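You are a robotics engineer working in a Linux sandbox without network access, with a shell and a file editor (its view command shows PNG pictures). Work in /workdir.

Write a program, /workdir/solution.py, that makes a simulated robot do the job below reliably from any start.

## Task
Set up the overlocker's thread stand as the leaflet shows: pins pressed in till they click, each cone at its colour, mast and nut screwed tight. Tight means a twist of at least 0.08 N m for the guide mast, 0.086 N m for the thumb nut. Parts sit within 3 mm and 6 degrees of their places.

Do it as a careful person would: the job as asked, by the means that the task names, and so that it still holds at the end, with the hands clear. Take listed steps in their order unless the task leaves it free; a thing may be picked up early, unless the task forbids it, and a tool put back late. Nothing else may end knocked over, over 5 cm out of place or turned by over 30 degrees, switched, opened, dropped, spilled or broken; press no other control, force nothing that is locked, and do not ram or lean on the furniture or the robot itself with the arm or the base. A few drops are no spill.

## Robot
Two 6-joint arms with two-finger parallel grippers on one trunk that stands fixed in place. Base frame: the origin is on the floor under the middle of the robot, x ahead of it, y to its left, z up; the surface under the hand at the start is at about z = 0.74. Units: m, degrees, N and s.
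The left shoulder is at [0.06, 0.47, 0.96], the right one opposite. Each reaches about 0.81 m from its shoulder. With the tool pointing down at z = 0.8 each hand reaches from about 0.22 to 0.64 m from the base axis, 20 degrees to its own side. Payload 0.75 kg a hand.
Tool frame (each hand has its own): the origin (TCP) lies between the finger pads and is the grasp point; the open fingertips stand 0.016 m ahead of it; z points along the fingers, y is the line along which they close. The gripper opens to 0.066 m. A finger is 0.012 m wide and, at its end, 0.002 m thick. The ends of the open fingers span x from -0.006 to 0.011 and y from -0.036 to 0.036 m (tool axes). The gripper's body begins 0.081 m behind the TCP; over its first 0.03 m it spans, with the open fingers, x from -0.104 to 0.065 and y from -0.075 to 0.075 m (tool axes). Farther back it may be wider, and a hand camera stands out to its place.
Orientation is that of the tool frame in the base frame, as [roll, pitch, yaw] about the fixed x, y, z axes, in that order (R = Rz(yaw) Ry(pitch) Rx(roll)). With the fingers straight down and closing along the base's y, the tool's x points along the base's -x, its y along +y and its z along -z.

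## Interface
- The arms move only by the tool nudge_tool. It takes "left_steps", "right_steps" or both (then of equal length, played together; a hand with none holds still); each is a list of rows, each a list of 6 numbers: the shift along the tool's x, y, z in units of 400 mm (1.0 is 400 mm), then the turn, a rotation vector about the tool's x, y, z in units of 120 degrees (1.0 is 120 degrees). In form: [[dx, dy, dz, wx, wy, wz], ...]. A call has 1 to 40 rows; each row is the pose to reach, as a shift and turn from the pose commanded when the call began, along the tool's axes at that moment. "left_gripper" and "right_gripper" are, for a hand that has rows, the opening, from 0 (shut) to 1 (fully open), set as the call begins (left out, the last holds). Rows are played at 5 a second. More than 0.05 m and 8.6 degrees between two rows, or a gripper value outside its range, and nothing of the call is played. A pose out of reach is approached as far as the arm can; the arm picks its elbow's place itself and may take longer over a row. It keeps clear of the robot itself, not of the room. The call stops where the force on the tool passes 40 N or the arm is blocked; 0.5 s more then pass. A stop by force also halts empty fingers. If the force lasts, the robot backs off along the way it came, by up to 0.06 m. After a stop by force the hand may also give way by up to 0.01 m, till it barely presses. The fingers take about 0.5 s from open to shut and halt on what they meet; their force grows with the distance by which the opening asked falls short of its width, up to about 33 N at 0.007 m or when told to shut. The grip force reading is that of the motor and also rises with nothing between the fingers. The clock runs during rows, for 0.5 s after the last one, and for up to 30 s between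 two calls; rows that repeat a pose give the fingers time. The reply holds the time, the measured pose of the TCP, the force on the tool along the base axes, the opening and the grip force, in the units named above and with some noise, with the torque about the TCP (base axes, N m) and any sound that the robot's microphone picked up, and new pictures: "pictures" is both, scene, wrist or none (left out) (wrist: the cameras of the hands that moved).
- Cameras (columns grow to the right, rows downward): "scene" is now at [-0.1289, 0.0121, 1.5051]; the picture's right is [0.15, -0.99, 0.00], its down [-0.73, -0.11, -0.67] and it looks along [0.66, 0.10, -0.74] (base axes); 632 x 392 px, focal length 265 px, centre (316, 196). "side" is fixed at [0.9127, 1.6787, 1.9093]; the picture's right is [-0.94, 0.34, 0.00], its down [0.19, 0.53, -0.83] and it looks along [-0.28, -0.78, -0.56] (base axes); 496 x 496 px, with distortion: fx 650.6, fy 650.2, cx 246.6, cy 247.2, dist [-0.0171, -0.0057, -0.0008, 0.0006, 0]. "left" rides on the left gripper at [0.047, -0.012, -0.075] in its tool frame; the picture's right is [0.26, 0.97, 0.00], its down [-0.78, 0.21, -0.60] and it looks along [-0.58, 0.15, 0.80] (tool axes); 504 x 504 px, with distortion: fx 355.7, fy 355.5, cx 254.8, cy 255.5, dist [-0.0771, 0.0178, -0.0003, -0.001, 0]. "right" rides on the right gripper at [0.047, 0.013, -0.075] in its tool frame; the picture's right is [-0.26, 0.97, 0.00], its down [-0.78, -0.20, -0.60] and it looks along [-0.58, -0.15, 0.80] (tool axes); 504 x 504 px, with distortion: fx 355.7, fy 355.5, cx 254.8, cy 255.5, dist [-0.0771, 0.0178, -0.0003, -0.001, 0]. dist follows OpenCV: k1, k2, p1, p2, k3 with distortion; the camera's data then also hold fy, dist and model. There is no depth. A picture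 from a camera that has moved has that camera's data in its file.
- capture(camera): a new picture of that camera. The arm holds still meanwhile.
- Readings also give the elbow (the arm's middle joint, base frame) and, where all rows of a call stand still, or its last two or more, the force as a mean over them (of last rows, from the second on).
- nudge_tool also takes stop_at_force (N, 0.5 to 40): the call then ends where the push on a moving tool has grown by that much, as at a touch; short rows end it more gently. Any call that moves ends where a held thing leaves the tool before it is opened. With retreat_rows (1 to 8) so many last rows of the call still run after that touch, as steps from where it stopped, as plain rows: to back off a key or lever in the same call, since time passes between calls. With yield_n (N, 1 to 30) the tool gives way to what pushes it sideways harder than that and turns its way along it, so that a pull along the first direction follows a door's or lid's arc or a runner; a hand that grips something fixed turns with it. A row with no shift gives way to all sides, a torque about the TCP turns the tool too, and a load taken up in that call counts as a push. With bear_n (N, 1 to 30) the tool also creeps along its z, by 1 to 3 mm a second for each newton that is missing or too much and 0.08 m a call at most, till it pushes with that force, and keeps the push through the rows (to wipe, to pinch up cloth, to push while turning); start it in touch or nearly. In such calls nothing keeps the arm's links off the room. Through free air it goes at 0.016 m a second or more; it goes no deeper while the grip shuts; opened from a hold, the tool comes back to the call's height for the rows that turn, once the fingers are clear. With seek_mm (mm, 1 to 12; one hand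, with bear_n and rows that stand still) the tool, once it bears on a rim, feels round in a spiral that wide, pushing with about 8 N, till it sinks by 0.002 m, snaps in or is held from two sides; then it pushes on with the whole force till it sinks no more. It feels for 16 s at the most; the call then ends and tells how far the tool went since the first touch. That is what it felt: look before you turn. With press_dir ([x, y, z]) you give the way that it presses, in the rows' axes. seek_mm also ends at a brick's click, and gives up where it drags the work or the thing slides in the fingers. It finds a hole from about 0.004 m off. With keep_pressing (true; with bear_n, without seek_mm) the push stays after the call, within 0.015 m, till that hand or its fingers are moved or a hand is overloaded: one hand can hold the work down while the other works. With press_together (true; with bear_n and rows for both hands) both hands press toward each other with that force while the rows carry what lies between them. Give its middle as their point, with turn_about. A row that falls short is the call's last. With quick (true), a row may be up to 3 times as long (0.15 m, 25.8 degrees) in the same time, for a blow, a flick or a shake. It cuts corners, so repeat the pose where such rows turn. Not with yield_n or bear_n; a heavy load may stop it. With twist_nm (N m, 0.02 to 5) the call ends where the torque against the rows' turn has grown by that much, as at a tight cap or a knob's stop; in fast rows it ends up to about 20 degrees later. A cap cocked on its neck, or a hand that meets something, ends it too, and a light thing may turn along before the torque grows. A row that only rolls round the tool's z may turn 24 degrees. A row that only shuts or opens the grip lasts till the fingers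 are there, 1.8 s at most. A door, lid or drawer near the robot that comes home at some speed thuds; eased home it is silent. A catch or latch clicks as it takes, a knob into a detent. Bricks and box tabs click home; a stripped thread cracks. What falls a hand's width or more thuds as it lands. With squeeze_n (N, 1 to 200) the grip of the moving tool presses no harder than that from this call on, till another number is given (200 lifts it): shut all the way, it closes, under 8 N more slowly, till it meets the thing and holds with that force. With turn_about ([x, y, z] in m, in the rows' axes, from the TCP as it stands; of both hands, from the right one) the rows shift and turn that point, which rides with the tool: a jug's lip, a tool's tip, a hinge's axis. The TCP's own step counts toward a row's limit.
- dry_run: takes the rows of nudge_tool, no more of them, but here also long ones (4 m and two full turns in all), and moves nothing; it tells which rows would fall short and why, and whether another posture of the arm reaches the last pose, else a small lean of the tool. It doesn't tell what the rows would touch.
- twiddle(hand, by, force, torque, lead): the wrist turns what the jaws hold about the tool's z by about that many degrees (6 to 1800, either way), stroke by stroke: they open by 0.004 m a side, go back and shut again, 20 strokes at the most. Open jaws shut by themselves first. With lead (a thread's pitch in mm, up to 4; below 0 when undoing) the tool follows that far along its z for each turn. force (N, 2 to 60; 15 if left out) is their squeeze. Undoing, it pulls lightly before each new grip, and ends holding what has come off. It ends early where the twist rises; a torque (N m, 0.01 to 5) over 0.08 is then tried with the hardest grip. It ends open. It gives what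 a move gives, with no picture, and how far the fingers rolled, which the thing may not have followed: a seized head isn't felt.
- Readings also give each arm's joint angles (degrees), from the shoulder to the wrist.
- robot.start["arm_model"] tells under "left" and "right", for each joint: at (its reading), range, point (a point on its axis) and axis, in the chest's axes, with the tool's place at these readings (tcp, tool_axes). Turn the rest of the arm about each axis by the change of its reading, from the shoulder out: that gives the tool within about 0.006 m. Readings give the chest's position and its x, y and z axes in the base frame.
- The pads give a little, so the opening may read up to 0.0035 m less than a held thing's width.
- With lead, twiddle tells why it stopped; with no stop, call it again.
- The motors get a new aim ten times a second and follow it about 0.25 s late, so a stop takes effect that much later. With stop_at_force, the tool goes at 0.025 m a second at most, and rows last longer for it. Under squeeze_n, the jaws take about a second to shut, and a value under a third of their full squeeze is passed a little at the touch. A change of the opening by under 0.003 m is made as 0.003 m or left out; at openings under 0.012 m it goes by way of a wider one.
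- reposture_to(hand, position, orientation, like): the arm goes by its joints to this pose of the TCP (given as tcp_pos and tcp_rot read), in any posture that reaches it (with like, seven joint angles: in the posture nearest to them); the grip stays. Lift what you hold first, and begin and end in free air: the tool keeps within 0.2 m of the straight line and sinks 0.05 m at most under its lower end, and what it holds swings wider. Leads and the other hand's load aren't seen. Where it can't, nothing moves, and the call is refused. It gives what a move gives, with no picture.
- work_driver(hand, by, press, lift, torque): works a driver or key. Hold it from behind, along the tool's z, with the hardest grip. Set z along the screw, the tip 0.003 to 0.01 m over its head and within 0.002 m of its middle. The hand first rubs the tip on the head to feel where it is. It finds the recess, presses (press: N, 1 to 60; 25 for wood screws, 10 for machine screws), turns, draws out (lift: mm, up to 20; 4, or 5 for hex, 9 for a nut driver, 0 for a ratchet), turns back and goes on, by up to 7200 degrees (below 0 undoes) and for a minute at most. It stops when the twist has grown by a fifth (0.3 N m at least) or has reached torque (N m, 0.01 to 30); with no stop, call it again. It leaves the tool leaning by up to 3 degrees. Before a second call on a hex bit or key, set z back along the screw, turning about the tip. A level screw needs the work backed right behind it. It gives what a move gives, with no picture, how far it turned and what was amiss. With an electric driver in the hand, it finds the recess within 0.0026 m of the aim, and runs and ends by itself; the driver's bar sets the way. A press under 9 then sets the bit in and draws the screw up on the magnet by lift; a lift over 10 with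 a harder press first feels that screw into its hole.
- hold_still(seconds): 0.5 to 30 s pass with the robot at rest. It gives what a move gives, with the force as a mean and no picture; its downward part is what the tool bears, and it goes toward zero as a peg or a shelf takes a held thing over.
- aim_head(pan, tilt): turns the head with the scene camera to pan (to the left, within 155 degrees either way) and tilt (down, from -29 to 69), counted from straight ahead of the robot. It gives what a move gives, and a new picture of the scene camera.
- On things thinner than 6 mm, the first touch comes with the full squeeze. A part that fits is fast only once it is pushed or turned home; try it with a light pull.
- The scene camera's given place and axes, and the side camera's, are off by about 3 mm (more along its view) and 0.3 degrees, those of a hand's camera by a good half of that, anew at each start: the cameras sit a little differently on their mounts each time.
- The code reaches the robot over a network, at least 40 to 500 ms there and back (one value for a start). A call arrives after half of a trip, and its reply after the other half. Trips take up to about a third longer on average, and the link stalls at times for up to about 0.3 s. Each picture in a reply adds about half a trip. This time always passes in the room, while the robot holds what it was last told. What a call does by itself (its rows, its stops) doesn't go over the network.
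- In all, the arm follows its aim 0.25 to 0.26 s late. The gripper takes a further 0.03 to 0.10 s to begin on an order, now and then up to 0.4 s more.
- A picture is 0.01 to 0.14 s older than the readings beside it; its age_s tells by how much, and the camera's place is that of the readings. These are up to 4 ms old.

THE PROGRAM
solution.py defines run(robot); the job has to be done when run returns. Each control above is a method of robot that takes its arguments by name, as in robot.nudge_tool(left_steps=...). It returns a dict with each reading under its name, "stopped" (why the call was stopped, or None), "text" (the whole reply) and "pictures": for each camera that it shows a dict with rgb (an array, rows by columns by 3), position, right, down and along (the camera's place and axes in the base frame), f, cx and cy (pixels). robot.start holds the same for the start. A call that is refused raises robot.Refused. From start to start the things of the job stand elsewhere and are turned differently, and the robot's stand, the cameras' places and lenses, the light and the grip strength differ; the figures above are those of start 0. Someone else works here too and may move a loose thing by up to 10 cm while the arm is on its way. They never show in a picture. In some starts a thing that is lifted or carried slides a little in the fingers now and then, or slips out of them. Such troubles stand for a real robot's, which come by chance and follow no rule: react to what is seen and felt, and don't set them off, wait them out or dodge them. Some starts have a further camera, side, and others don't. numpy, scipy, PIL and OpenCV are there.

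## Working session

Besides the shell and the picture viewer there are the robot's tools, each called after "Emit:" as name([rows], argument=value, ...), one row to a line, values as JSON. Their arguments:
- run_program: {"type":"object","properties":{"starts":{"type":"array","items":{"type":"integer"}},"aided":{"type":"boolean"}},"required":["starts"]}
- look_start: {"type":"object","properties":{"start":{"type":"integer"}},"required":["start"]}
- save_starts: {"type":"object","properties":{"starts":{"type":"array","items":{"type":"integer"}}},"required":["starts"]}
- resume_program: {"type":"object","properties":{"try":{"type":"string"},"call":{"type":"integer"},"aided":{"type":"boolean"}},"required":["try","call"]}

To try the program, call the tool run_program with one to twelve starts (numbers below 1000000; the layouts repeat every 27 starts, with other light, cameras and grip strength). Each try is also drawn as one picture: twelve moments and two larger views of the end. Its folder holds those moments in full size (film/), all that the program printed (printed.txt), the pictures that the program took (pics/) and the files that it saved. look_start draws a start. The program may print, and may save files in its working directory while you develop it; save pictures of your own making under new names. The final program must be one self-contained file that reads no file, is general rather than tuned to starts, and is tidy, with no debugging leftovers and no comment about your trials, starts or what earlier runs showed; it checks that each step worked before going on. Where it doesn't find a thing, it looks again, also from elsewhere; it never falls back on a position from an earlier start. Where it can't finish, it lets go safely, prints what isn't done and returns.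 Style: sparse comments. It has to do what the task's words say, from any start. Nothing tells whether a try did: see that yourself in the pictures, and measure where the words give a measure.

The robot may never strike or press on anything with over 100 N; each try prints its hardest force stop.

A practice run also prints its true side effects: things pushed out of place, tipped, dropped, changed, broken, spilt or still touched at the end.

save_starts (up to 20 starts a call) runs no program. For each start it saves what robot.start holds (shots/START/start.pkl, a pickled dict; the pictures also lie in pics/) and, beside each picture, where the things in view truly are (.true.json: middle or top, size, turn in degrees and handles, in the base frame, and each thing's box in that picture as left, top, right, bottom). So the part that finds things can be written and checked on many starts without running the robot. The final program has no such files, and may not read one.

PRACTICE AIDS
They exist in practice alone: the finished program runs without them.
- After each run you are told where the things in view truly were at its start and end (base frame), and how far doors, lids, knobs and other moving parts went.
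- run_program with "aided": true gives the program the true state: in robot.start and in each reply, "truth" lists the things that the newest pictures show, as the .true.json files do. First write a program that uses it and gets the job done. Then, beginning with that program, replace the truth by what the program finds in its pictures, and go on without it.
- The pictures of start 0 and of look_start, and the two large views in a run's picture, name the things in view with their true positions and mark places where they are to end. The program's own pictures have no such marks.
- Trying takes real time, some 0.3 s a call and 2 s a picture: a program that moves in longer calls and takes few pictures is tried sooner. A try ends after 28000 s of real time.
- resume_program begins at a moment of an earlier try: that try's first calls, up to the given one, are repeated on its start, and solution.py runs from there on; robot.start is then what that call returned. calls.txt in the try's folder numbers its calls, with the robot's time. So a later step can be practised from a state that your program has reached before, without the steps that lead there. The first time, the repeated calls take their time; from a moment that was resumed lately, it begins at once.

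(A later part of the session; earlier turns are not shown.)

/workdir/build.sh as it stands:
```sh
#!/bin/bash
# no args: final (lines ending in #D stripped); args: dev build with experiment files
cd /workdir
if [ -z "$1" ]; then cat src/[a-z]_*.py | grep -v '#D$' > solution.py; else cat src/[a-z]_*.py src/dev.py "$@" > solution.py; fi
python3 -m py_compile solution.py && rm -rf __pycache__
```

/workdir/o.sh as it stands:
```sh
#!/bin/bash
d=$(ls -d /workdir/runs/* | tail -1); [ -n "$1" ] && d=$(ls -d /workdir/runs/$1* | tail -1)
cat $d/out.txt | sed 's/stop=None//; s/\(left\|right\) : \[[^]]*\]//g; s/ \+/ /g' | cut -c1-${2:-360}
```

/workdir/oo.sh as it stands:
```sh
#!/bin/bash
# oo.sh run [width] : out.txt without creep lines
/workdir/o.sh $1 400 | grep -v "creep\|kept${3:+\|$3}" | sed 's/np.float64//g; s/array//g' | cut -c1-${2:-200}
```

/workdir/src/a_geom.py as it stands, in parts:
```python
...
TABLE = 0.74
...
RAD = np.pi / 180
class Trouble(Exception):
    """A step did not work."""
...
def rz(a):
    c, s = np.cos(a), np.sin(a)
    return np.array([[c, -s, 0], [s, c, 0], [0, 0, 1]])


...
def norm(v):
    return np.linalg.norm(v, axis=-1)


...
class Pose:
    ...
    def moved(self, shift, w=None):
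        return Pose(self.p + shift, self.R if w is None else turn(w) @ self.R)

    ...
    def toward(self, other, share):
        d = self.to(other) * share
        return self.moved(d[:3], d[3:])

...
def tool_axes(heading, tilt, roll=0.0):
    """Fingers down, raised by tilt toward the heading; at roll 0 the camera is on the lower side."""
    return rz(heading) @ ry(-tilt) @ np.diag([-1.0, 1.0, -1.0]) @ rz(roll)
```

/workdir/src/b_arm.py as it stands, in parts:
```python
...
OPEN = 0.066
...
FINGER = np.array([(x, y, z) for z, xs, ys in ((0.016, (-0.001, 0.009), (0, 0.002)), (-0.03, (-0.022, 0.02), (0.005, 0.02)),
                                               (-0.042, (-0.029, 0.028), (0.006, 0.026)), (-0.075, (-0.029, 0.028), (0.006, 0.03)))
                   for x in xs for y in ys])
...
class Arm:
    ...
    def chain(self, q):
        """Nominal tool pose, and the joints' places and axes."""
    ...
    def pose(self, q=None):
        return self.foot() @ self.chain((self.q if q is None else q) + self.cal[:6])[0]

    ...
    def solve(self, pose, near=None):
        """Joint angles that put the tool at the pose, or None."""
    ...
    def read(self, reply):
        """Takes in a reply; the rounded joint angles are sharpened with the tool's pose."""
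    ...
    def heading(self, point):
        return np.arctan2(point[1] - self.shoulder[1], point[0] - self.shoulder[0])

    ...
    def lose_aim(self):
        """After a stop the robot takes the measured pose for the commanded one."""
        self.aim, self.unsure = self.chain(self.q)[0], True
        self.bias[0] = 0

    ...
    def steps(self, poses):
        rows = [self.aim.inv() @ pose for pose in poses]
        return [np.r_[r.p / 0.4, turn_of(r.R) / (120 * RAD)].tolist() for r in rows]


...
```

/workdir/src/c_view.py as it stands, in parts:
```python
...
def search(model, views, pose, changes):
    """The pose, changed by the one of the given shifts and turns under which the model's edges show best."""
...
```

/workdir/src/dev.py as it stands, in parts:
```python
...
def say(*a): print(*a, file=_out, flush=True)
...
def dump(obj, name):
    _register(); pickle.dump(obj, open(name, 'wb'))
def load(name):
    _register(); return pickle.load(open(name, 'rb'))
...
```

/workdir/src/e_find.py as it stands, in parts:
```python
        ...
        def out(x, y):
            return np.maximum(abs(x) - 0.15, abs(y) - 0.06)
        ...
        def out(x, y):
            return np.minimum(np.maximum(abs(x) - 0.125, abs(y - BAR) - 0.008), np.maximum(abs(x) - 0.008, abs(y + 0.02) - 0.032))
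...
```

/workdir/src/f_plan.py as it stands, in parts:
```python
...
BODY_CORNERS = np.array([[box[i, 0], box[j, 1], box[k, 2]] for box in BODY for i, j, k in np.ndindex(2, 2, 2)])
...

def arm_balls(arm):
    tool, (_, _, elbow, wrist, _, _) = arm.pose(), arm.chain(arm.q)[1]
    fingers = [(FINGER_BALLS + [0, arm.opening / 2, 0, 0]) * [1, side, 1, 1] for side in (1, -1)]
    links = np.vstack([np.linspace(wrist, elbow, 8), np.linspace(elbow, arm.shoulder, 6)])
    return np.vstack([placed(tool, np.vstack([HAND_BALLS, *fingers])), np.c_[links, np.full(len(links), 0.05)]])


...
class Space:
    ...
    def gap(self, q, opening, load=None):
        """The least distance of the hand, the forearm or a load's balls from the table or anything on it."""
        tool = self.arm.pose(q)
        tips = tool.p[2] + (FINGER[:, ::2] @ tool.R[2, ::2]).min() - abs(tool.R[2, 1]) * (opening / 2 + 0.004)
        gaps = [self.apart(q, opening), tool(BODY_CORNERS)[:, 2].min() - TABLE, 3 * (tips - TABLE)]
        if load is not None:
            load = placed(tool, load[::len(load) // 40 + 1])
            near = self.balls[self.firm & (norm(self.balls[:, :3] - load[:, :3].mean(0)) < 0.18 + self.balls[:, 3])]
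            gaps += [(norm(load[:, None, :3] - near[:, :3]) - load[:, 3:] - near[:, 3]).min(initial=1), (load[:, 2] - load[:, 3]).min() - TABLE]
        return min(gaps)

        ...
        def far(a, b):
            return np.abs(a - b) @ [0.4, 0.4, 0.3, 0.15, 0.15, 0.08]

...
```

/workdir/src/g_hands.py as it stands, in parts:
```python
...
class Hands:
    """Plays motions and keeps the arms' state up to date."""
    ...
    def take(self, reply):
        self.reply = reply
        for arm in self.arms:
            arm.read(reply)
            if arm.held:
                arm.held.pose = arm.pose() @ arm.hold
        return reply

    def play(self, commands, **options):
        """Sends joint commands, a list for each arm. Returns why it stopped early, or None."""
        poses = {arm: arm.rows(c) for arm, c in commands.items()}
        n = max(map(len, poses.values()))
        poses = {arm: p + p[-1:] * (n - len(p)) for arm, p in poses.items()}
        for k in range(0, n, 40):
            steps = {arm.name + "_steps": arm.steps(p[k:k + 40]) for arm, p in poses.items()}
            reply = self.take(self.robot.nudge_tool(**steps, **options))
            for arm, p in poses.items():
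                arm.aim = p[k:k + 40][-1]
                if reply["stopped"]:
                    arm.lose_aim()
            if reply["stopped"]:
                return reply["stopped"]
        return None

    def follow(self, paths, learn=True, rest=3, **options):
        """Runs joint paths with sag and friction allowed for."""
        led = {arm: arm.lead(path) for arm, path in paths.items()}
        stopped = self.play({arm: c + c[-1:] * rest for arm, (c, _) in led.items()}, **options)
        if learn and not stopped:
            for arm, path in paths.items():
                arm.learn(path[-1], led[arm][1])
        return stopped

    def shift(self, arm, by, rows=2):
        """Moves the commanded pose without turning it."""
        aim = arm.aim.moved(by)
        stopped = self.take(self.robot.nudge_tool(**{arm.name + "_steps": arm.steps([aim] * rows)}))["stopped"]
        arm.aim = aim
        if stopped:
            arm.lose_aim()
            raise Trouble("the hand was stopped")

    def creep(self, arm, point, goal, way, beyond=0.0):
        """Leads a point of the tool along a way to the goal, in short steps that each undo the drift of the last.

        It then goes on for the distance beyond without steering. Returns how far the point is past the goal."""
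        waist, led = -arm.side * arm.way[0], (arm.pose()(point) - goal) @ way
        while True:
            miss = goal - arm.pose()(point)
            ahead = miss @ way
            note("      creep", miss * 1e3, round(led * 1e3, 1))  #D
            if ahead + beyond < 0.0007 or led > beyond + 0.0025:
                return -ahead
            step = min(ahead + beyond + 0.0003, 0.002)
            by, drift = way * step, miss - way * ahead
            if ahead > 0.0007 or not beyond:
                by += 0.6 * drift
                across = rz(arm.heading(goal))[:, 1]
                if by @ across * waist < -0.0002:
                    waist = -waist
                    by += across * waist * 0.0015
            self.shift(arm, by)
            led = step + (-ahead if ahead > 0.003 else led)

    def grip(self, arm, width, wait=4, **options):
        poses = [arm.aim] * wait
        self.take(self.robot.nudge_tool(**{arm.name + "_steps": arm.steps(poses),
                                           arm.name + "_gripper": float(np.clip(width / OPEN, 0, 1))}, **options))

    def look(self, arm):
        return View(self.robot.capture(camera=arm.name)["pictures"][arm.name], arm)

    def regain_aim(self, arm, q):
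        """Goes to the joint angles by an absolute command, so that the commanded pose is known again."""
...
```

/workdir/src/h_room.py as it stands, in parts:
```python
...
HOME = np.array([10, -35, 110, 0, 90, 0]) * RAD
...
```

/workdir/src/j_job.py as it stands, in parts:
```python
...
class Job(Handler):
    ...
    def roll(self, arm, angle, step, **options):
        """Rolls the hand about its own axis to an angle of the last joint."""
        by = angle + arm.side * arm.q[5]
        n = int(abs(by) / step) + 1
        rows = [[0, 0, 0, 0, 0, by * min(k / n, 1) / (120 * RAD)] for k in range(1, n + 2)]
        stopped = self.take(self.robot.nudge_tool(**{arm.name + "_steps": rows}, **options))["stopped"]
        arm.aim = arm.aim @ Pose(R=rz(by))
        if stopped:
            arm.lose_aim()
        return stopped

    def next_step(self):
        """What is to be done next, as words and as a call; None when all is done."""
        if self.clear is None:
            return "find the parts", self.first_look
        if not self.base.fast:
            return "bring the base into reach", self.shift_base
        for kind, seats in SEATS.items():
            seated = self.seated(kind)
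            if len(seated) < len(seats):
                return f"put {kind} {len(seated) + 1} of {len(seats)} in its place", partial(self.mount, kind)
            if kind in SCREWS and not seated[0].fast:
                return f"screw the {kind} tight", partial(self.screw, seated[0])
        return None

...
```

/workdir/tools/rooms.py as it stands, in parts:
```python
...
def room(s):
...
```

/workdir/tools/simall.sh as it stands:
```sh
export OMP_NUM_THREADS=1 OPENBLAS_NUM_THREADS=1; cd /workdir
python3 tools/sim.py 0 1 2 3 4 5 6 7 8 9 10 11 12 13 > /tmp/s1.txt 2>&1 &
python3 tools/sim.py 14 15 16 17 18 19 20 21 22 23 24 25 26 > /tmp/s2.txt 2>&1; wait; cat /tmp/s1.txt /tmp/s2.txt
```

```bash
cd /workdir && tail -5 runs/029_start25/out.txt; tail -4 runs/029_start25/calls.txt; grep -n "CHECKPOINT\|left holder" runs/028_start25/out.txt; diff <(sed -n '1,529p' runs/028_start25/calls.txt) <(sed -n '1,529p' runs/029_start25/calls.txt) | head -8; head -3 runs/029_start25/calls.txt
```

```text
                                                        ~~~~~~^^^^^^^
  File "solution.py", line 1823, in resume
    raise RuntimeError('no checkpoint at %s' % robot.start['clock'])
RuntimeError: no checkpoint at 847.4

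526 843.5 s nudge_tool
527 845.0 s nudge_tool
528 847.2 s nudge_tool
529 847.4 s capture
124:  left holder T:-0.8,-1.5,z0.0,tilt0/0.0
125:CHECKPOINT holder0 453 720.8
158:  left holder T:0.7,-0.5,z0.0,tilt0/0.0
159:CHECKPOINT holder1 483 777.4
215:  left holder T:0.2,0.4,z0.0,tilt0/0.0
216:CHECKPOINT holder2 529 848.6
495,529c495,529
< 495 798.0 s nudge_tool
< 496 800.2 s nudge_tool
< 497 805.2 s nudge_tool
< 498 809.0 s nudge_tool
< 499 814.2 s nudge_tool
< 500 814.4 s capture
< 501 814.8 s capture
1 2.5 s reposture_to
2 5.5 s reposture_to
3 5.7 s capture
```

Emit:
resume_program(try="028_start25", call=483, aided=true)

```text
start 25: the program ran to its end; ended at 796 s after 6 calls; force stops 0; side effects: none; picture: runs/030_start25/film.png
truly, at the start (base frame, m): stand base middle [0.37, 0.131, 0.756], turned -92.0 degrees; cone holder middle [0.216, 0.343, 0.757], turned 134.0 degrees; overlock cone middle [0.471, -0.226, 0.792], turned -124.0 degrees; cone holder middle [0.514, 0.205, 0.757], turned 18.0 degrees; overlock cone middle [0.425, -0.119, 0.792], turned -96.0 degrees; cone holder middle [0.236, 0.143, 0.757], turned 143.0 degrees; overlock cone middle [0.335, -0.295, 0.792], turned -170.0 degrees; cone holder middle [0.251, -0.028, 0.757], turned -85.0 degrees; overlock cone middle [0.55, -0.108, 0.792], turned 133.0 degrees; thread guide middle [0.343, 0.437, 0.758], turned -87.0 degrees; spool pin middle [0.522, 0.546, 0.791], turned -100.0 degrees; spool pin middle [0.515, 0.506, 0.791], turned -100.0 degrees; spool pin middle [0.508, 0.467, 0.791], turned -100.0 degrees; spool pin middle [0.502, 0.427, 0.791], turned -100.0 degrees; guide mast middle [0.494, 0.38, 0.858], turned -100.0 degrees; thumb nut middle [0.252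, -0.131, 0.75], turned 57.0 degrees
truly, at the end (base frame, m): stand base middle [0.37, 0.131, 0.756], turned -92.0 degrees; cone holder middle [0.216, 0.343, 0.757], turned 134.0 degrees; overlock cone middle [0.471, -0.226, 0.792], turned -124.0 degrees; cone holder middle [0.356, 0.167, 0.775], turned 59.0 degrees; overlock cone middle [0.425, -0.119, 0.792], turned -96.0 degrees; cone holder middle [0.236, 0.143, 0.757], turned 143.0 degrees; overlock cone middle [0.335, -0.295, 0.792], turned -170.0 degrees; cone holder middle [0.357, 0.238, 0.775], turned -106.0 degrees; overlock cone middle [0.55, -0.108, 0.792], turned 133.0 degrees; thread guide middle [0.343, 0.437, 0.758], turned -87.0 degrees; spool pin middle [0.356, 0.166, 0.789], turned 179.0 degrees; spool pin middle [0.353, 0.095, 0.789], turned -108.0 degrees; spool pin middle [0.357, 0.239, 0.789], turned -136.0 degrees; spool pin middle [0.35, 0.024, 0.789], turned 170.0 degrees; guide mast middle [0.412, 0.13, 0.87], turned 134.0 degrees; thumb nut middle [0.252, -0.131, 0.75], turned 57.0 degrees
EXC
```

```bash
cd /workdir; ./oo.sh 030 170 "anchor\|gripped" | head -120
```

```text
RESUMED /workdir/runs/028_start25/ck_holder1.pkl
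STEP put holder 3 of 4 in its place
fetch holder 2 [2.3] 777.4
 HEARD 484 right joints allow a turn about the tool's z of: [170.0, -170.0]
 HEARD 485 left hand out of reach, approached as far as the arm can: row 18 (row 18: the arm would meet the robot's body; short by 0.01 m and 0.0 degrees) | left joints a
pick holder left tilt 5 (51, (0.76), ([ 0.44, -0.04, -0.34]), 'T:-1.1,-1.5,z0.6,tilt0/0.0')
 HEARD 487 left hand out of reach, approached as far as the arm can: row 9 (row 9: the arm would meet the robot's body; short by 0.004 m and 0.0 degrees) | left joints al
 HEARD 488 left hand out of reach, approached as far as the arm can: row 16 (row 16: the arm would meet the robot's body; short by 0.006 m and 0.0 degrees) | left joints 
Traceback (most recent call last):
 File "solution.py", line 1785, in run
 try: main(robot)
 ~~~~^^^^^^^
 File "solution.py", line 1848, in main
 say('STEP', step[0]); step[1](); w = step[0].split()
 ~~~~~~~^^
 File "solution.py", line 1623, in mount
 arm = next((arm for arm in self.arms if arm.held), None) or self.fetch(kind)
 ~~~~~~~~~~^^^^^^
 File "solution.py", line 1618, in fetch
 self.pick(arm, part, grip)
 ~~~~~~~~~^^^^^^^^^^^^^^^^^
 File "solution.py", line 1370, in pick
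 self.close_in(arm, tool)
 ~~~~~~~~~~~~~^^^^^^^^^^^
 File "solution.py", line 1385, in close_in
 self.shift(arm, by)
 ~~~~~~~~~~^^^^^^^^^
 File "solution.py", line 1034, in shift
 stopped = self.take(self.robot.nudge_tool(**{arm.name + "_steps": arm.steps([aim] * rows)}))["stopped"]
 ~~~~~~~~~~~~~~~~~~~~~^^^^^^^^^^^^^^^^^^^^^^^^^^^^^^^^^^^^^^^^^^^^^^^^^^
 File "solution.py", line 1748, in g
 r = f(**kw); s.n += 1
Refused: row 1 steps farther than a row can; nothing moved
```

```bash
cd /workdir
sed -i "s/    return ' | '.join(l for l in r\['text'\].split('\\\\n') if l and not/    return ' | '.join(l for l in r['text'].split('\\\\n') if l and 'joints allow' not in l and not/" src/dev.py; grep -n "def heard" -A1 src/dev.py | cut -c1-150
cat > tools/e30.py <<'E'
import re
def main(robot):
    H = Hands(robot); out = []
    for a in H.arms: H.regain_aim(a, HOME)
    def probe(a, p0, d, heading, tilt):
        R = tool_axes(heading, tilt); P = [Pose(np.array(p0) + np.array(d) * 0.008 * k, R) for k in range(39)]
        if a.solve(P[0]) is None: return
        mid = a.aim.toward(P[0], 0.5)
        try: r = robot._r.dry_run(**{a.name + '_steps': a.steps([mid] + P)})
        except Exception as e: say('ref', e); return
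        out.append((a.name, p0, d, heading, tilt, r['text']))
    a = H.left
    for z in (0.77, 0.82, 0.88, 0.96, 1.05):
        for y in (-0.03, 0.1, 0.22, 0.34, 0.47, 0.6):
            for dh in (-90, 0, 90):
                probe(a, (0.38, y, z), (-1, 0, 0), a.heading((0.3, y)) + dh * RAD, 0)
            probe(a, (0.38, y, z), (-1, 0, 0), 0, 30 * RAD)
    dump(out, 'probe.pkl'); say(len(out)); say(out[5][-1]); say(out[40][-1])
E
./build.sh tools/e30.py
```

```text
49:def heard(r):
50-    return ' | '.join(l for l in r['text'].split('\n') if l and 'joints allow' not in l and not l.startswith(('left_', 'right_', 'left : [', 'right
```

Emit:
run_program(starts=[25], aided=true)

```text
start 25: the program ran to its end; ended at 30 s after 110 calls; force stops 0; side effects: none; picture: runs/031_start25/film.png
truly, at the start (base frame, m): stand base middle [0.37, 0.131, 0.756], turned -92.0 degrees; cone holder middle [0.216, 0.343, 0.757], turned 134.0 degrees; overlock cone middle [0.471, -0.226, 0.792], turned -124.0 degrees; cone holder middle [0.514, 0.205, 0.757], turned 18.0 degrees; overlock cone middle [0.425, -0.119, 0.792], turned -96.0 degrees; cone holder middle [0.236, 0.143, 0.757], turned 143.0 degrees; overlock cone middle [0.335, -0.295, 0.792], turned -170.0 degrees; cone holder middle [0.251, -0.028, 0.757], turned -85.0 degrees; overlock cone middle [0.55, -0.108, 0.792], turned 133.0 degrees; thread guide middle [0.343, 0.437, 0.758], turned -87.0 degrees; spool pin middle [0.522, 0.546, 0.791], turned -100.0 degrees; spool pin middle [0.515, 0.506, 0.791], turned -100.0 degrees; spool pin middle [0.508, 0.467, 0.791], turned -100.0 degrees; spool pin middle [0.502, 0.427, 0.791], turned -100.0 degrees; guide mast middle [0.494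, 0.38, 0.858], turned -100.0 degrees; thumb nut middle [0.252, -0.131, 0.75], turned 57.0 degrees
truly, at the end (base frame, m): stand base middle [0.37, 0.131, 0.756], turned -92.0 degrees; cone holder middle [0.216, 0.343, 0.757], turned 134.0 degrees; overlock cone middle [0.471, -0.226, 0.792], turned -124.0 degrees; cone holder middle [0.514, 0.205, 0.757], turned 18.0 degrees; overlock cone middle [0.425, -0.119, 0.792], turned -96.0 degrees; cone holder middle [0.236, 0.143, 0.757], turned 143.0 degrees; overlock cone middle [0.335, -0.295, 0.792], turned -170.0 degrees; cone holder middle [0.251, -0.028, 0.757], turned -85.0 degrees; overlock cone middle [0.55, -0.108, 0.792], turned 133.0 degrees; thread guide middle [0.343, 0.437, 0.758], turned -87.0 degrees; spool pin middle [0.522, 0.546, 0.791], turned -100.0 degrees; spool pin middle [0.515, 0.506, 0.791], turned -100.0 degrees; spool pin middle [0.508, 0.467, 0.791], turned -100.0 degrees; spool pin middle [0.502, 0.427, 0.791], turned -100.0 degrees; guide mast middle [0.494, 0.38, 0.858], turned -100.0 degrees; thumb nut middle [0.252, -0.131, 0.75], turned 57.0 degrees
```

```bash
cd /workdir && cut -c1-700 runs/031_start25/out.txt | head -20; python3 -c "
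import cv2
a=cv2.imread('start0/pics/000_side.png'); cv2.imwrite('v/a.png',cv2.resize(a,None,fx=1.6,fy=1.6))"
```

```text
108
left hand would fall short: row 20, 21, 22, 23, 24, 25, 26, 27, 28, 29, 30, 31, 32, 33, 34, 35, 36, 37, 38, 39, 40 (row 20: the arm would meet the robot's body; short by 0.006 m and 0.0 degrees; no clear posture reaches the last pose from here)
left hand would fall short: row 24, 25, 26, 27, 28, 29, 30, 31, 32, 33, 34, 35, 36, 37, 38, 39, 40 (row 24: the arm would meet the robot's body; short by 0.012 m and 0.0 degrees; no clear posture reaches the last pose from here)
```

View /workdir/v/a.png

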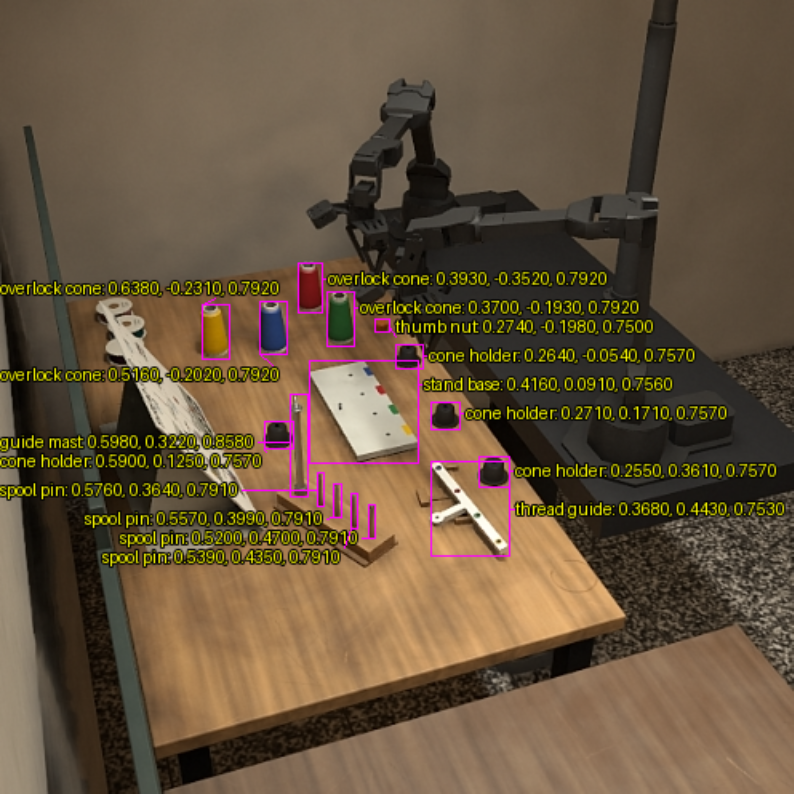

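```bash
cd /workdir && cat > /tmp/t5.py <<'E'
import sys,re; sys.path.insert(0,'/workdir/tools')
from rooms import *
out=load('/workdir/runs/031_start25/probe.pkl'); r=room(25); a=r.left; a.cal[:]=0
rows={}
for n,p0,d,h,t,text in out:
    m=re.search(r'\(row (\d+): ([^;]*);',text)
    k=int(m.group(1))-2 if m else 99
    P=Pose(np.array(p0)+np.array(d)*.008*k,tool_axes(h,t)); q=a.solve(P)
    why=m.group(2) if m else ''
    rows.setdefault((p0[2],p0[1]),[]).append('%4.0f%s(%s)'%(P.p[0]*1e3,'B' if 'body' in why else 'J' if 'joint' in why else '?' if why else '-', '%.0f'%(q[2]/RAD) if q is not None else ''))
for k,v in rows.items(): print(k,*v)
print(set(re.search(r'\(row (\d+): ([^;]*);',o[-1]).group(2) for o in out if '(row' in o[-1]))
E
python3 /tmp/t5.py
```

```text
(0.77, -0.03)  220B(71)  236B(69)  220B(71)  268B(76)
(0.77, 0.1)  228B(107)  236B(106)  228B(107)  268B(112)
(0.77, 0.22)  228B(132)  236B(131)  236B(131)  268B(138)
(0.77, 0.34)  236B(149)  220B(151)  236B(149)  268B(159)
(0.77, 0.47)  236B(157)  228B(159)  236B(157)
(0.77, 0.6)  236B(149)  180B(157)  236B(149)  268B(159)
(0.82, -0.03)  204B(72)  220B(70)  204B(72)  196B(79)
(0.82, 0.1)  204B(108)  220B(107)  212B(107)  196B(115)
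(0.82, 0.22)  212B(132)  212B(132)  212B(132)  196B(142)
(0.82, 0.34)  220B(150)  204B(152)  220B(150)  204B()
(0.82, 0.47)  228B(157)  204B()  228B(157)
(0.82, 0.6)  220B(150)  164B(157)  220B(150)  204B()
(0.88, -0.03) -412-()
(0.88, 0.1) -412-() -412-() -412-() -412-()
(0.88, 0.22) -412-() -412-() -412-() -412-()
(0.88, 0.34)  108B(156)  108B(156)  108B(156)  164B()
(0.88, 0.47)  204B(155)  172B(160)  204B(155)  220B()
(0.88, 0.6)  108B(156)  108B(156)  116B(156)  164B()
(0.96, -0.03) -412-()
(0.96, 0.1) -412-() -412-() -412-() -412-()
(0.96, 0.22) -412-() -412-() -412-() -412-()
(0.96, 0.34) -412-() -412-() -412-() -412-()
(0.96, 0.47)  148B(149)  116B(151)  148B(149)  156B()
(0.96, 0.6) -412-() -412-() -412-() -412-()
(1.05, 0.1) -412-() -412-() -412-() -412-()
(1.05, 0.22) -412-() -412-() -412-() -412-()
(1.05, 0.34) -412-() -412-() -412-() -412-()
(1.05, 0.47) -412-() -412-() -412-()  116B()
(1.05, 0.6) -412-() -412-() -412-() -412-()
{"the arm would meet the robot's body"}
```

```bash
cd /workdir && python3 - <<'E'
def sub(f,a,b,n=1):
    s=open(f).read(); assert a in s,(f,a); open(f,'w').write(s.replace(a,b,n))
sub('src/f_plan.py','''def arm_balls(arm):''','''FINGER_POINTS = np.vstack([FINGER[:-4] + (FINGER[4:] - FINGER[:-4]) * k for k in (0, 0.33, 0.67, 1)])
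# The robot keeps its hands off its own platform, whose upper front edge runs along y through this x and z.
PLATFORM = np.array([0.18, 0.836])


def off_platform(arm, q, opening):
    points = np.vstack([BODY_CORNERS, *[(FINGER_POINTS + [0, opening / 2, 0]) * [1, side, 1] for side in (1, -1)]])
    return (arm.chain(q)[0](points)[:, ::2] - PLATFORM).max(1).min()


def arm_balls(arm):''')
sub('src/f_plan.py','''3 * (tips - TABLE)]''','''3 * (tips - TABLE),
                3 * off_platform(self.arm, q, opening)]''')
sub('src/g_hands.py','''        self.reply = reply
        for arm in self.arms:
            arm.read(reply)
            if arm.held:
                arm.held.pose = arm.pose() @ arm.hold
        return reply
''','''        self.reply = reply
        for arm in self.arms:
            arm.read(reply)
            if arm.held:
                arm.held.pose = arm.pose() @ arm.hold

    def send(self, poses, **options):
        """Plays rows to the given commanded poses. Returns whether the call was stopped or fell short."""
        self.take(self.robot.nudge_tool(**{arm.name + "_steps": arm.steps(p) for arm, p in poses.items()}, **options))
        stopped = bool(self.reply["stopped"]) or "out of reach" in self.reply["text"]
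        for arm, p in poses.items():
            arm.aim = p[-1]
            if stopped:
                arm.lose_aim()
        return stopped
''')
s=open('src/g_hands.py').read()
a=s.index('        for k in range(0, n, 40):'); b=s.index('    def follow')
s=s[:a]+'''        return any(self.send({arm: p[k:k + 40] for arm, p in poses.items()}, **options) for k in range(0, n, 40))

'''+s[b:]
s=s.replace("a list for each arm. Returns why it stopped early, or None.","a list for each arm. Returns whether it stopped early.")
a=s.index('        aim = arm.aim.moved(by)'); b=s.index('    def creep')
s=s[:a]+'''        if self.send({arm: [arm.aim.moved(by)] * rows}):
            raise Trouble("the hand was stopped")

'''+s[b:]
a=s.index('        poses = [arm.aim] * wait'); b=s.index('    def look(')
s=s[:a]+'''        self.send({arm: [arm.aim] * wait}, **{arm.name + "_gripper": min(width / OPEN, 1.0)}, **options)

'''+s[b:]
s=s.replace('''            self.shift(arm, by)
''','''            self.shift(arm, by * min(1, 0.02 / norm(by)))
''')
open('src/g_hands.py','w').write(s)
s=open('src/j_job.py').read()
a=s.index('        rows = [[0, 0, 0, 0, 0, by'); b=s.index('    def next_step')
s=s[:a]+'''        return self.send({arm: [arm.aim @ Pose(R=rz(by * min(k / n, 1))) for k in range(1, n + 2)]}, **options)

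'''+s[b:]
open('src/j_job.py','w').write(s)
E
cat > /tmp/t5.py <<'E'
import sys,re; sys.path.insert(0,'/workdir/tools')
from rooms import *
out=load('/workdir/runs/031_start25/probe.pkl'); r=room(25); a=r.left; a.cal[:]=0
rows={}
for n,p0,d,h,t,text in out:
    m=re.search(r'\(row (\d+): ([^;]*);',text)
    if p0[2]>0.85: continue
    k=int(m.group(1))-2
    P=Pose(np.array(p0)+np.array(d)*.008*k,tool_axes(h,t)); q=a.solve(P)
    if q is not None: rows.setdefault((p0[2],p0[1]),[]).append('%5.0f'%(off_platform(a,q,OPEN)*1e3))
for k,v in rows.items(): print(k,*v)
E
python3 /tmp/t5.py; grep -n "def steps" -A3 src/b_arm.py
```

```text
(0.77, -0.03)   -12   -10   -11   -12
(0.77, 0.1)    -9   -10    -8   -12
(0.77, 0.22)   -14    -7    -6   -12
(0.77, 0.34)   -11   -13   -10   -12
(0.77, 0.47)    -4     0    -4
(0.77, 0.6)   -10   -37   -11   -12
(0.82, -0.03)    -1    -2    -5    -6
(0.82, 0.1)    -5    -1    -1    -6
(0.82, 0.22)    -2    -6    -5    -6
(0.82, 0.34)    -1    -7    -2
(0.82, 0.47)     1     1
(0.82, 0.6)    -2   -32    -1
190:    def steps(self, poses):
191-        rows = [self.aim.inv() @ pose for pose in poses]
192-        return [np.r_[r.p / 0.4, turn_of(r.R) / (120 * RAD)].tolist() for r in rows]
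193-
```

```bash
cd /workdir && bash tools/simall.sh | cut -c1-230 | awk '{n=0; for(i=3;i<=NF;i++){ if($i ~ /^(A?[a-zD])(inf|[1-9][0-9]|[6-9])[lr]/ || $i ~ /^A/) printf "%s%s ", (n++?"":$1" "$2" "), $i}; if($0 ~ /!!/) printf "%s", substr($0,index($0,"!!")); if(n||$0 ~ /!!/) print ""}'; ./build.sh tools/j1.py
```

```text
0 0.49/0.71 Ac0r25 An0r5 
1 0.58/0.50 Ah4l5 Ah5l25 An0r5 g6l15 
2 0.49/0.71 Ah0l15 h10r45 Ac2r25 An0r5 
3 0.56/0.61 Ah0r15 Ah0r5 
4 0.49/0.66 Ah0l15 Ah1l5 An2r5 
5 0.49/0.69 Ac0r15 
6 0.49/0.60 Ah0l15 n9r35 
7 0.49/0.67 Ac0r25 An1r5 
8 0.49/0.69 Ah3r15 Ah1r5 An1r5 
9 0.50/0.67 Ah0l5 Ah0l15 Ah8r15 D12r18cm c6r45 
10 0.48/0.67 Ah3l5 Ah0r15 h6l15 Ac1r15 Ac2r15 An1r5 
11 0.50/0.65 Ah0l5 An1r5 
12 0.49/0.71 Ah0l5 D7l16cm Ah1r5 Ac0r15 An0r5 
13 0.65/0.53 Ah2r15 D8l13cm h6r45 c6r55 c7r45 g9l35 
14 0.48/0.65 Ah2r15 Ah0l15 Ah0l5 An1r5 
15 0.49/0.62 Ah0l5 Ah1l25 Ah0l15 c6r55 g6l30 
16 0.48/0.70 Ah1r5 An0r5 
17 0.49/0.70 h18l15 Ah1r25 Ac1r15 Ac1r15 An0r5 
18 0.49/0.69 An1r5 
19 0.50/0.54 Ah12l5 Ah0r15 Ah0r5 Ah1r5 Ah3r15 Ac2r25 
20 0.49/0.70 Ah5r35 Ac0r15 Ac1r15 Ac3r25 Ac0r25 
21 0.50/0.59 Ah6r15 
22 0.57/0.49 An0r5 
23 0.52/0.49 Ah0r15 Ah7l15 
24 0.48/0.74 Ah0l15 Ah0l5 Ah1r5 h19l55 Ac0r15 An0r5 
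25 0.49/0.70 Ac1r15 
26 0.49/0.70 Ah0l15 An0r5 
```

Emit:
run_program(starts=[25,0,9,13], aided=true)

```text
start 25: the program ran to its end; ended at 221 s after 97 calls; force stops 0; side effects: none; picture: runs/032_start25/film.png
truly, at the start (base frame, m): stand base middle [0.37, 0.131, 0.756], turned -92.0 degrees; cone holder middle [0.216, 0.343, 0.757], turned 134.0 degrees; overlock cone middle [0.471, -0.226, 0.792], turned -124.0 degrees; cone holder middle [0.514, 0.205, 0.757], turned 18.0 degrees; overlock cone middle [0.425, -0.119, 0.792], turned -96.0 degrees; cone holder middle [0.236, 0.143, 0.757], turned 143.0 degrees; overlock cone middle [0.335, -0.295, 0.792], turned -170.0 degrees; cone holder middle [0.251, -0.028, 0.757], turned -85.0 degrees; overlock cone middle [0.55, -0.108, 0.792], turned 133.0 degrees; thread guide middle [0.343, 0.437, 0.758], turned -87.0 degrees; spool pin middle [0.522, 0.546, 0.791], turned -100.0 degrees; spool pin middle [0.515, 0.506, 0.791], turned -100.0 degrees; spool pin middle [0.508, 0.467, 0.791], turned -100.0 degrees; spool pin middle [0.502, 0.427, 0.791], turned -100.0 degrees; guide mast middle [0.494, 0.38, 0.858], turned -100.0 degrees; thumb nut middle [0.252, -0.131, 0.75], turned 57.0 degrees
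truly, at the end (base frame, m): stand base middle [0.37, 0.131, 0.756], turned -92.0 degrees; cone holder middle [0.216, 0.343, 0.757], turned 134.0 degrees; overlock cone middle [0.471, -0.226, 0.792], turned -124.0 degrees; cone holder middle [0.514, 0.205, 0.757], turned 18.0 degrees; overlock cone middle [0.425, -0.119, 0.792], turned -96.0 degrees; cone holder middle [0.236, 0.143, 0.757], turned 143.0 degrees; overlock cone middle [0.335, -0.295, 0.792], turned -170.0 degrees; cone holder middle [0.251, -0.028, 0.757], turned -85.0 degrees; overlock cone middle [0.55, -0.108, 0.792], turned 133.0 degrees; thread guide middle [0.342, 0.437, 0.758], turned -87.0 degrees; spool pin middle [0.522, 0.546, 0.791], turned -100.0 degrees; spool pin middle [0.515, 0.506, 0.791], turned -100.0 degrees; spool pin middle [0.508, 0.467, 0.791], turned -100.0 degrees; spool pin middle [0.502, 0.427, 0.791], turned -100.0 degrees; guide mast middle [0.35, 0.533, 0.765], turned -115.0 degrees; thumb nut middle [0.252, -0.131, 0.75], turned 57.0 degrees

start 0: the program ran to its end; ended at 1121 s after 594 calls; force stops 1, the hardest at 40 N; side effects: none; picture: runs/032_start0/film.png
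truly, at the start (base frame, m): stand base middle [0.416, 0.091, 0.756], turned -89.0 degrees; cone holder middle [0.255, 0.361, 0.757], turned 75.0 degrees; overlock cone middle [0.638, -0.231, 0.792], turned 67.0 degrees; cone holder middle [0.59, 0.125, 0.757], turned -62.0 degrees; overlock cone middle [0.37, -0.193, 0.792], turned -140.0 degrees; cone holder middle [0.271, 0.171, 0.757], turned -123.0 degrees; overlock cone middle [0.393, -0.352, 0.792], turned 162.0 degrees; cone holder middle [0.264, -0.054, 0.757], turned 76.0 degrees; overlock cone middle [0.516, -0.202, 0.792], turned 60.0 degrees; thread guide middle [0.368, 0.443, 0.753], turned -85.0 degrees; spool pin middle [0.52, 0.47, 0.791], turned -62.0 degrees; spool pin middle [0.539, 0.435, 0.791], turned -62.0 degrees; spool pin middle [0.557, 0.399, 0.791], turned -62.0 degrees; spool pin middle [0.576, 0.364, 0.791], turned -62.0 degrees; guide mast middle [0.598, 0.322, 0.858], turned -62.0 degrees; thumb nut middle [0.274, -0.198, 0.75], turned 167.0 degrees
truly, at the end (base frame, m): stand base middle [0.372, 0.137, 0.756], turned -82.0 degrees; cone holder middle [0.372, 0.027, 0.775], turned -115.0 degrees; overlock cone middle [0.692, -0.272, 0.792], turned 68.0 degrees; cone holder middle [0.341, 0.241, 0.775], turned -180.0 degrees; overlock cone middle [0.37, -0.193, 0.792], turned -140.0 degrees; cone holder middle [0.362, 0.099, 0.775], turned -121.0 degrees; overlock cone middle [0.393, -0.352, 0.792], turned 162.0 degrees; cone holder middle [0.351, 0.17, 0.775], turned -165.0 degrees; overlock cone middle [0.516, -0.202, 0.792], turned 60.0 degrees; thread guide middle [0.368, 0.443, 0.753], turned -85.0 degrees; spool pin middle [0.372, 0.027, 0.789], turned -92.0 degrees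; spool pin middle [0.362, 0.099, 0.789], turned -101.0 degrees; spool pin middle [0.341, 0.241, 0.794], turned 143.0 degrees; spool pin middle [0.352, 0.17, 0.789], turned -141.0 degrees; guide mast middle [0.414, 0.142, 0.87], turned -132.0 degrees; thumb nut middle [0.274, -0.198, 0.75], turned 167.0 degrees

start 9: the program ran to its end; ended at 761 s after 474 calls; force stops 0; side effects: none; picture: runs/032_start9/film.png
truly, at the start (base frame, m): stand base middle [0.542, 0.031, 0.756], turned -83.0 degrees; cone holder middle [0.347, 0.198, 0.757], turned -145.0 degrees; overlock cone middle [0.697, -0.258, 0.792], turned 100.0 degrees; cone holder middle [0.344, 0.0, 0.757], turned -110.0 degrees; overlock cone middle [0.47, -0.213, 0.792], turned -68.0 degrees; cone holder middle [0.386, -0.101, 0.757], turned 59.0 degrees; overlock cone middle [0.399, -0.37, 0.792], turned -133.0 degrees; cone holder middle [0.363, -0.232, 0.757], turned 156.0 degrees; overlock cone middle [0.588, -0.269, 0.792], turned -177.0 degrees; thread guide middle [0.323, 0.386, 0.746], turned 98.0 degrees; spool pin middle [0.654, 0.437, 0.791], turned -102.0 degrees; spool pin middle [0.646, 0.398, 0.791], turned -102.0 degrees; spool pin middle [0.637, 0.358, 0.791], turned -102.0 degrees; spool pin middle [0.629, 0.319, 0.791], turned -102.0 degrees; guide mast middle [0.619, 0.272, 0.858], turned -102.0 degrees; thumb nut middle [0.306, -0.111, 0.75], turned -54.0 degrees
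truly, at the end (base frame, m): stand base middle [0.459, 0.034, 0.756], turned -81.0 degrees; cone holder middle [0.563, 0.568, 0.757], turned -86.0 degrees; overlock cone middle [0.697, -0.258, 0.792], turned 100.0 degrees; cone holder middle [0.538, 0.47, 0.757], turned -50.0 degrees; overlock cone middle [0.47, -0.213, 0.792], turned -68.0 degrees; cone holder middle [0.294, -0.057, 0.757], turned 71.0 degrees; overlock cone middle [0.399, -0.37, 0.792], turned -133.0 degrees; cone holder middle [0.363, -0.232, 0.757], turned 156.0 degrees; overlock cone middle [0.588, -0.269, 0.792], turned -177.0 degrees; thread guide middle [0.323, 0.386, 0.746], turned 98.0 degrees; spool pin middle [0.654, 0.437, 0.791], turned -102.0 degrees; spool pin middle [0.646, 0.398, 0.791], turned -102.0 degrees; spool pin middle [0.637, 0.358, 0.791], turned -102.0 degrees; spool pin middle [0.629, 0.319, 0.791], turned -102.0 degrees; guide mast middle [0.5, 0.04, 0.874], turned -121.0 degrees; thumb nut middle [0.306, -0.111, 0.75], turned -54.0 degrees

start 13: the program ran to its end; ended at 602 s after 306 calls; force stops 0; side effects: none; picture: runs/032_start13/film.png
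truly, at the start (base frame, m): stand base middle [0.524, -0.017, 0.756], turned -158.0 degrees; cone holder middle [0.331, 0.265, 0.757], turned -47.0 degrees; overlock cone middle [0.729, -0.409, 0.792], turned 77.0 degrees; cone holder middle [0.304, 0.168, 0.757], turned 82.0 degrees; overlock cone middle [0.431, -0.199, 0.792], turned -82.0 degrees; cone holder middle [0.288, -0.022, 0.757], turned 10.0 degrees; overlock cone middle [0.532, -0.451, 0.792], turned 95.0 degrees; cone holder middle [0.394, -0.333, 0.757], turned -152.0 degrees; overlock cone middle [0.595, -0.248, 0.792], turned 12.0 degrees; thread guide middle [0.446, 0.252, 0.758], turned -96.0 degrees; spool pin middle [0.556, 0.323, 0.791], turned -90.0 degrees; spool pin middle [0.555, 0.283, 0.791], turned -90.0 degrees; spool pin middle [0.555, 0.243, 0.791], turned -90.0 degrees; spool pin middle [0.555, 0.203, 0.791], turned -90.0 degrees; guide mast middle [0.554, 0.155, 0.858], turned -90.0 degrees; thumb nut middle [0.316, -0.28, 0.75], turned 122.0 degrees
truly, at the end (base frame, m): stand base middle [0.475, 0.006, 0.756], turned -161.0 degrees; cone holder middle [0.331, 0.265, 0.757], turned -47.0 degrees; overlock cone middle [0.729, -0.409, 0.792], turned 77.0 degrees; cone holder middle [0.304, 0.168, 0.757], turned 82.0 degrees; overlock cone middle [0.431, -0.199, 0.792], turned -82.0 degrees; cone holder middle [0.57, -0.614, 0.757], turned -75.0 degrees; overlock cone middle [0.532, -0.451, 0.792], turned 95.0 degrees; cone holder middle [0.394, -0.333, 0.757], turned -152.0 degrees; overlock cone middle [0.595, -0.248, 0.792], turned 12.0 degrees; thread guide middle [0.446, 0.252, 0.758], turned -96.0 degrees; spool pin middle [0.558, 0.349, 0.791], turned -86.0 degrees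; spool pin middle [0.56, 0.309, 0.791], turned -86.0 degrees; spool pin middle [0.563, 0.269, 0.791], turned -85.0 degrees; spool pin middle [0.565, 0.229, 0.791], turned -85.0 degrees; guide mast middle [0.489, -0.033, 0.874], turned -114.0 degrees; thumb nut middle [0.316, -0.28, 0.75], turned 122.0 degrees
```

```bash
cd /workdir; cat > st.sh <<'E'
#!/bin/bash
# st.sh run : one block per start: troubles, verdict
for d in /workdir/runs/$1*; do echo "== $(basename $d) $(grep -c '^CHECKPOINT' $d/out.txt 2>/dev/null) ck; last: $(grep '^CHECKPOINT' $d/out.txt | tail -1)"; grep -h "^TROUBLE\|^GIVEUP\|^DONE\|^JUDGE\|Error\|^Refused\|HEARD" $d/out.txt | grep -v "heard: snap$" | sed 's/ | stops so far.*//' | awk '!(/HEARD/ && /twist|torque/)' | cut -c1-${2:-230} | head -${3:-14}; done
E
chmod +x st.sh; ./st.sh 032
```

```text
== 032_start0 12 ck; last: CHECKPOINT holder4 483 870.0
    HEARD 43 stops so far: 1, the hardest at 40 N | stopped in row 2 (left hand): the force on the tool passed its limit at 40 N (the readings are from after the stop); the commanded pose is now the measured one
    HEARD 44 stops so far: 1, the hardest at 40 N
    HEARD 45 stops so far: 1, the hardest at 40 N
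    HEARD 46 stops so far: 1, the hardest at 40 N
    HEARD 47 stops so far: 1, the hardest at 40 N
    HEARD 48 stops so far: 1, the hardest at 40 N
    HEARD 49 stops so far: 1, the hardest at 40 N
    HEARD 52 stops so far: 1, the hardest at 40 N
    HEARD 55 stops so far: 1, the hardest at 40 N
    HEARD 58 stops so far: 1, the hardest at 40 N
    HEARD 59 stops so far: 1, the hardest at 40 N
    HEARD 61 stops so far: 1, the hardest at 40 N
    HEARD 62 stops so far: 1, the hardest at 40 N
    HEARD 63 stops so far: 1, the hardest at 40 N
== 032_start13 3 ck; last: CHECKPOINT mast1 247 483.2
    HEARD 74 stops so far: 1 | stopped in row 2 (left hand): the arm was blocked; the commanded pose is now the measured one
    HEARD 75 stops so far: 1
    HEARD 76 stops so far: 1
    HEARD 77 stops so far: 1
    HEARD 78 stops so far: 1
    HEARD 79 stops so far: 1
    HEARD 80 stops so far: 1
    HEARD 81 stops so far: 1
    HEARD 84 stops so far: 1
    HEARD 87 stops so far: 1
    HEARD 88 stops so far: 1
    HEARD 91 stops so far: 1
    HEARD 92 stops so far: 1
    HEARD 94 stops so far: 1
== 032_start25 2 ck; last: CHECKPOINT shift 31 56.0
    HEARD 47 stopped in row 6 (left hand): the held thing left the tool; the commanded pose is now the measured one
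TROUBLE put mast 1 of 1 in its place : the arm was stopped on its way @ mount/thread/bring/move 47
TROUBLE put mast 1 of 1 in its place : the mast has slipped out of the fingers @ mount/thread/bring/check_hold 64
TROUBLE put mast 1 of 1 in its place : a mast is not to be seen @ mount/fetch 91
GIVEUP
JUDGE h-98,-145,-18/0 h29,157,-18/0 h29,-118,-18/0 h55,-97,-18/0 m-401,-76,-105/83 c245,129,-21/0 c140,80,-21/0 c319,-4,-21/0 c125,204,-21/0 p-312,153,2/0 p-272,148,2/0 p-233,142,2/0 p-192,138,2/0 g-305,-54,-206/0y5 n266,-151,-230
== 032_start9 3 ck; last: CHECKPOINT mast1 415 645.0
    HEARD 113 stops so far: 1 | stopped in row 2 (right hand): the arm was blocked; the commanded pose is now the measured one
    HEARD 114 stops so far: 1
    HEARD 115 stops so far: 1
    HEARD 116 stops so far: 1
    HEARD 117 stops so far: 1
    HEARD 118 stops so far: 1
    HEARD 119 stops so far: 1
    HEARD 120 stops so far: 1
    HEARD 123 stops so far: 1
    HEARD 126 stops so far: 1
    HEARD 127 stops so far: 1
    HEARD 130 stops so far: 1
    HEARD 131 stops so far: 1
    HEARD 133 stops so far: 1
```

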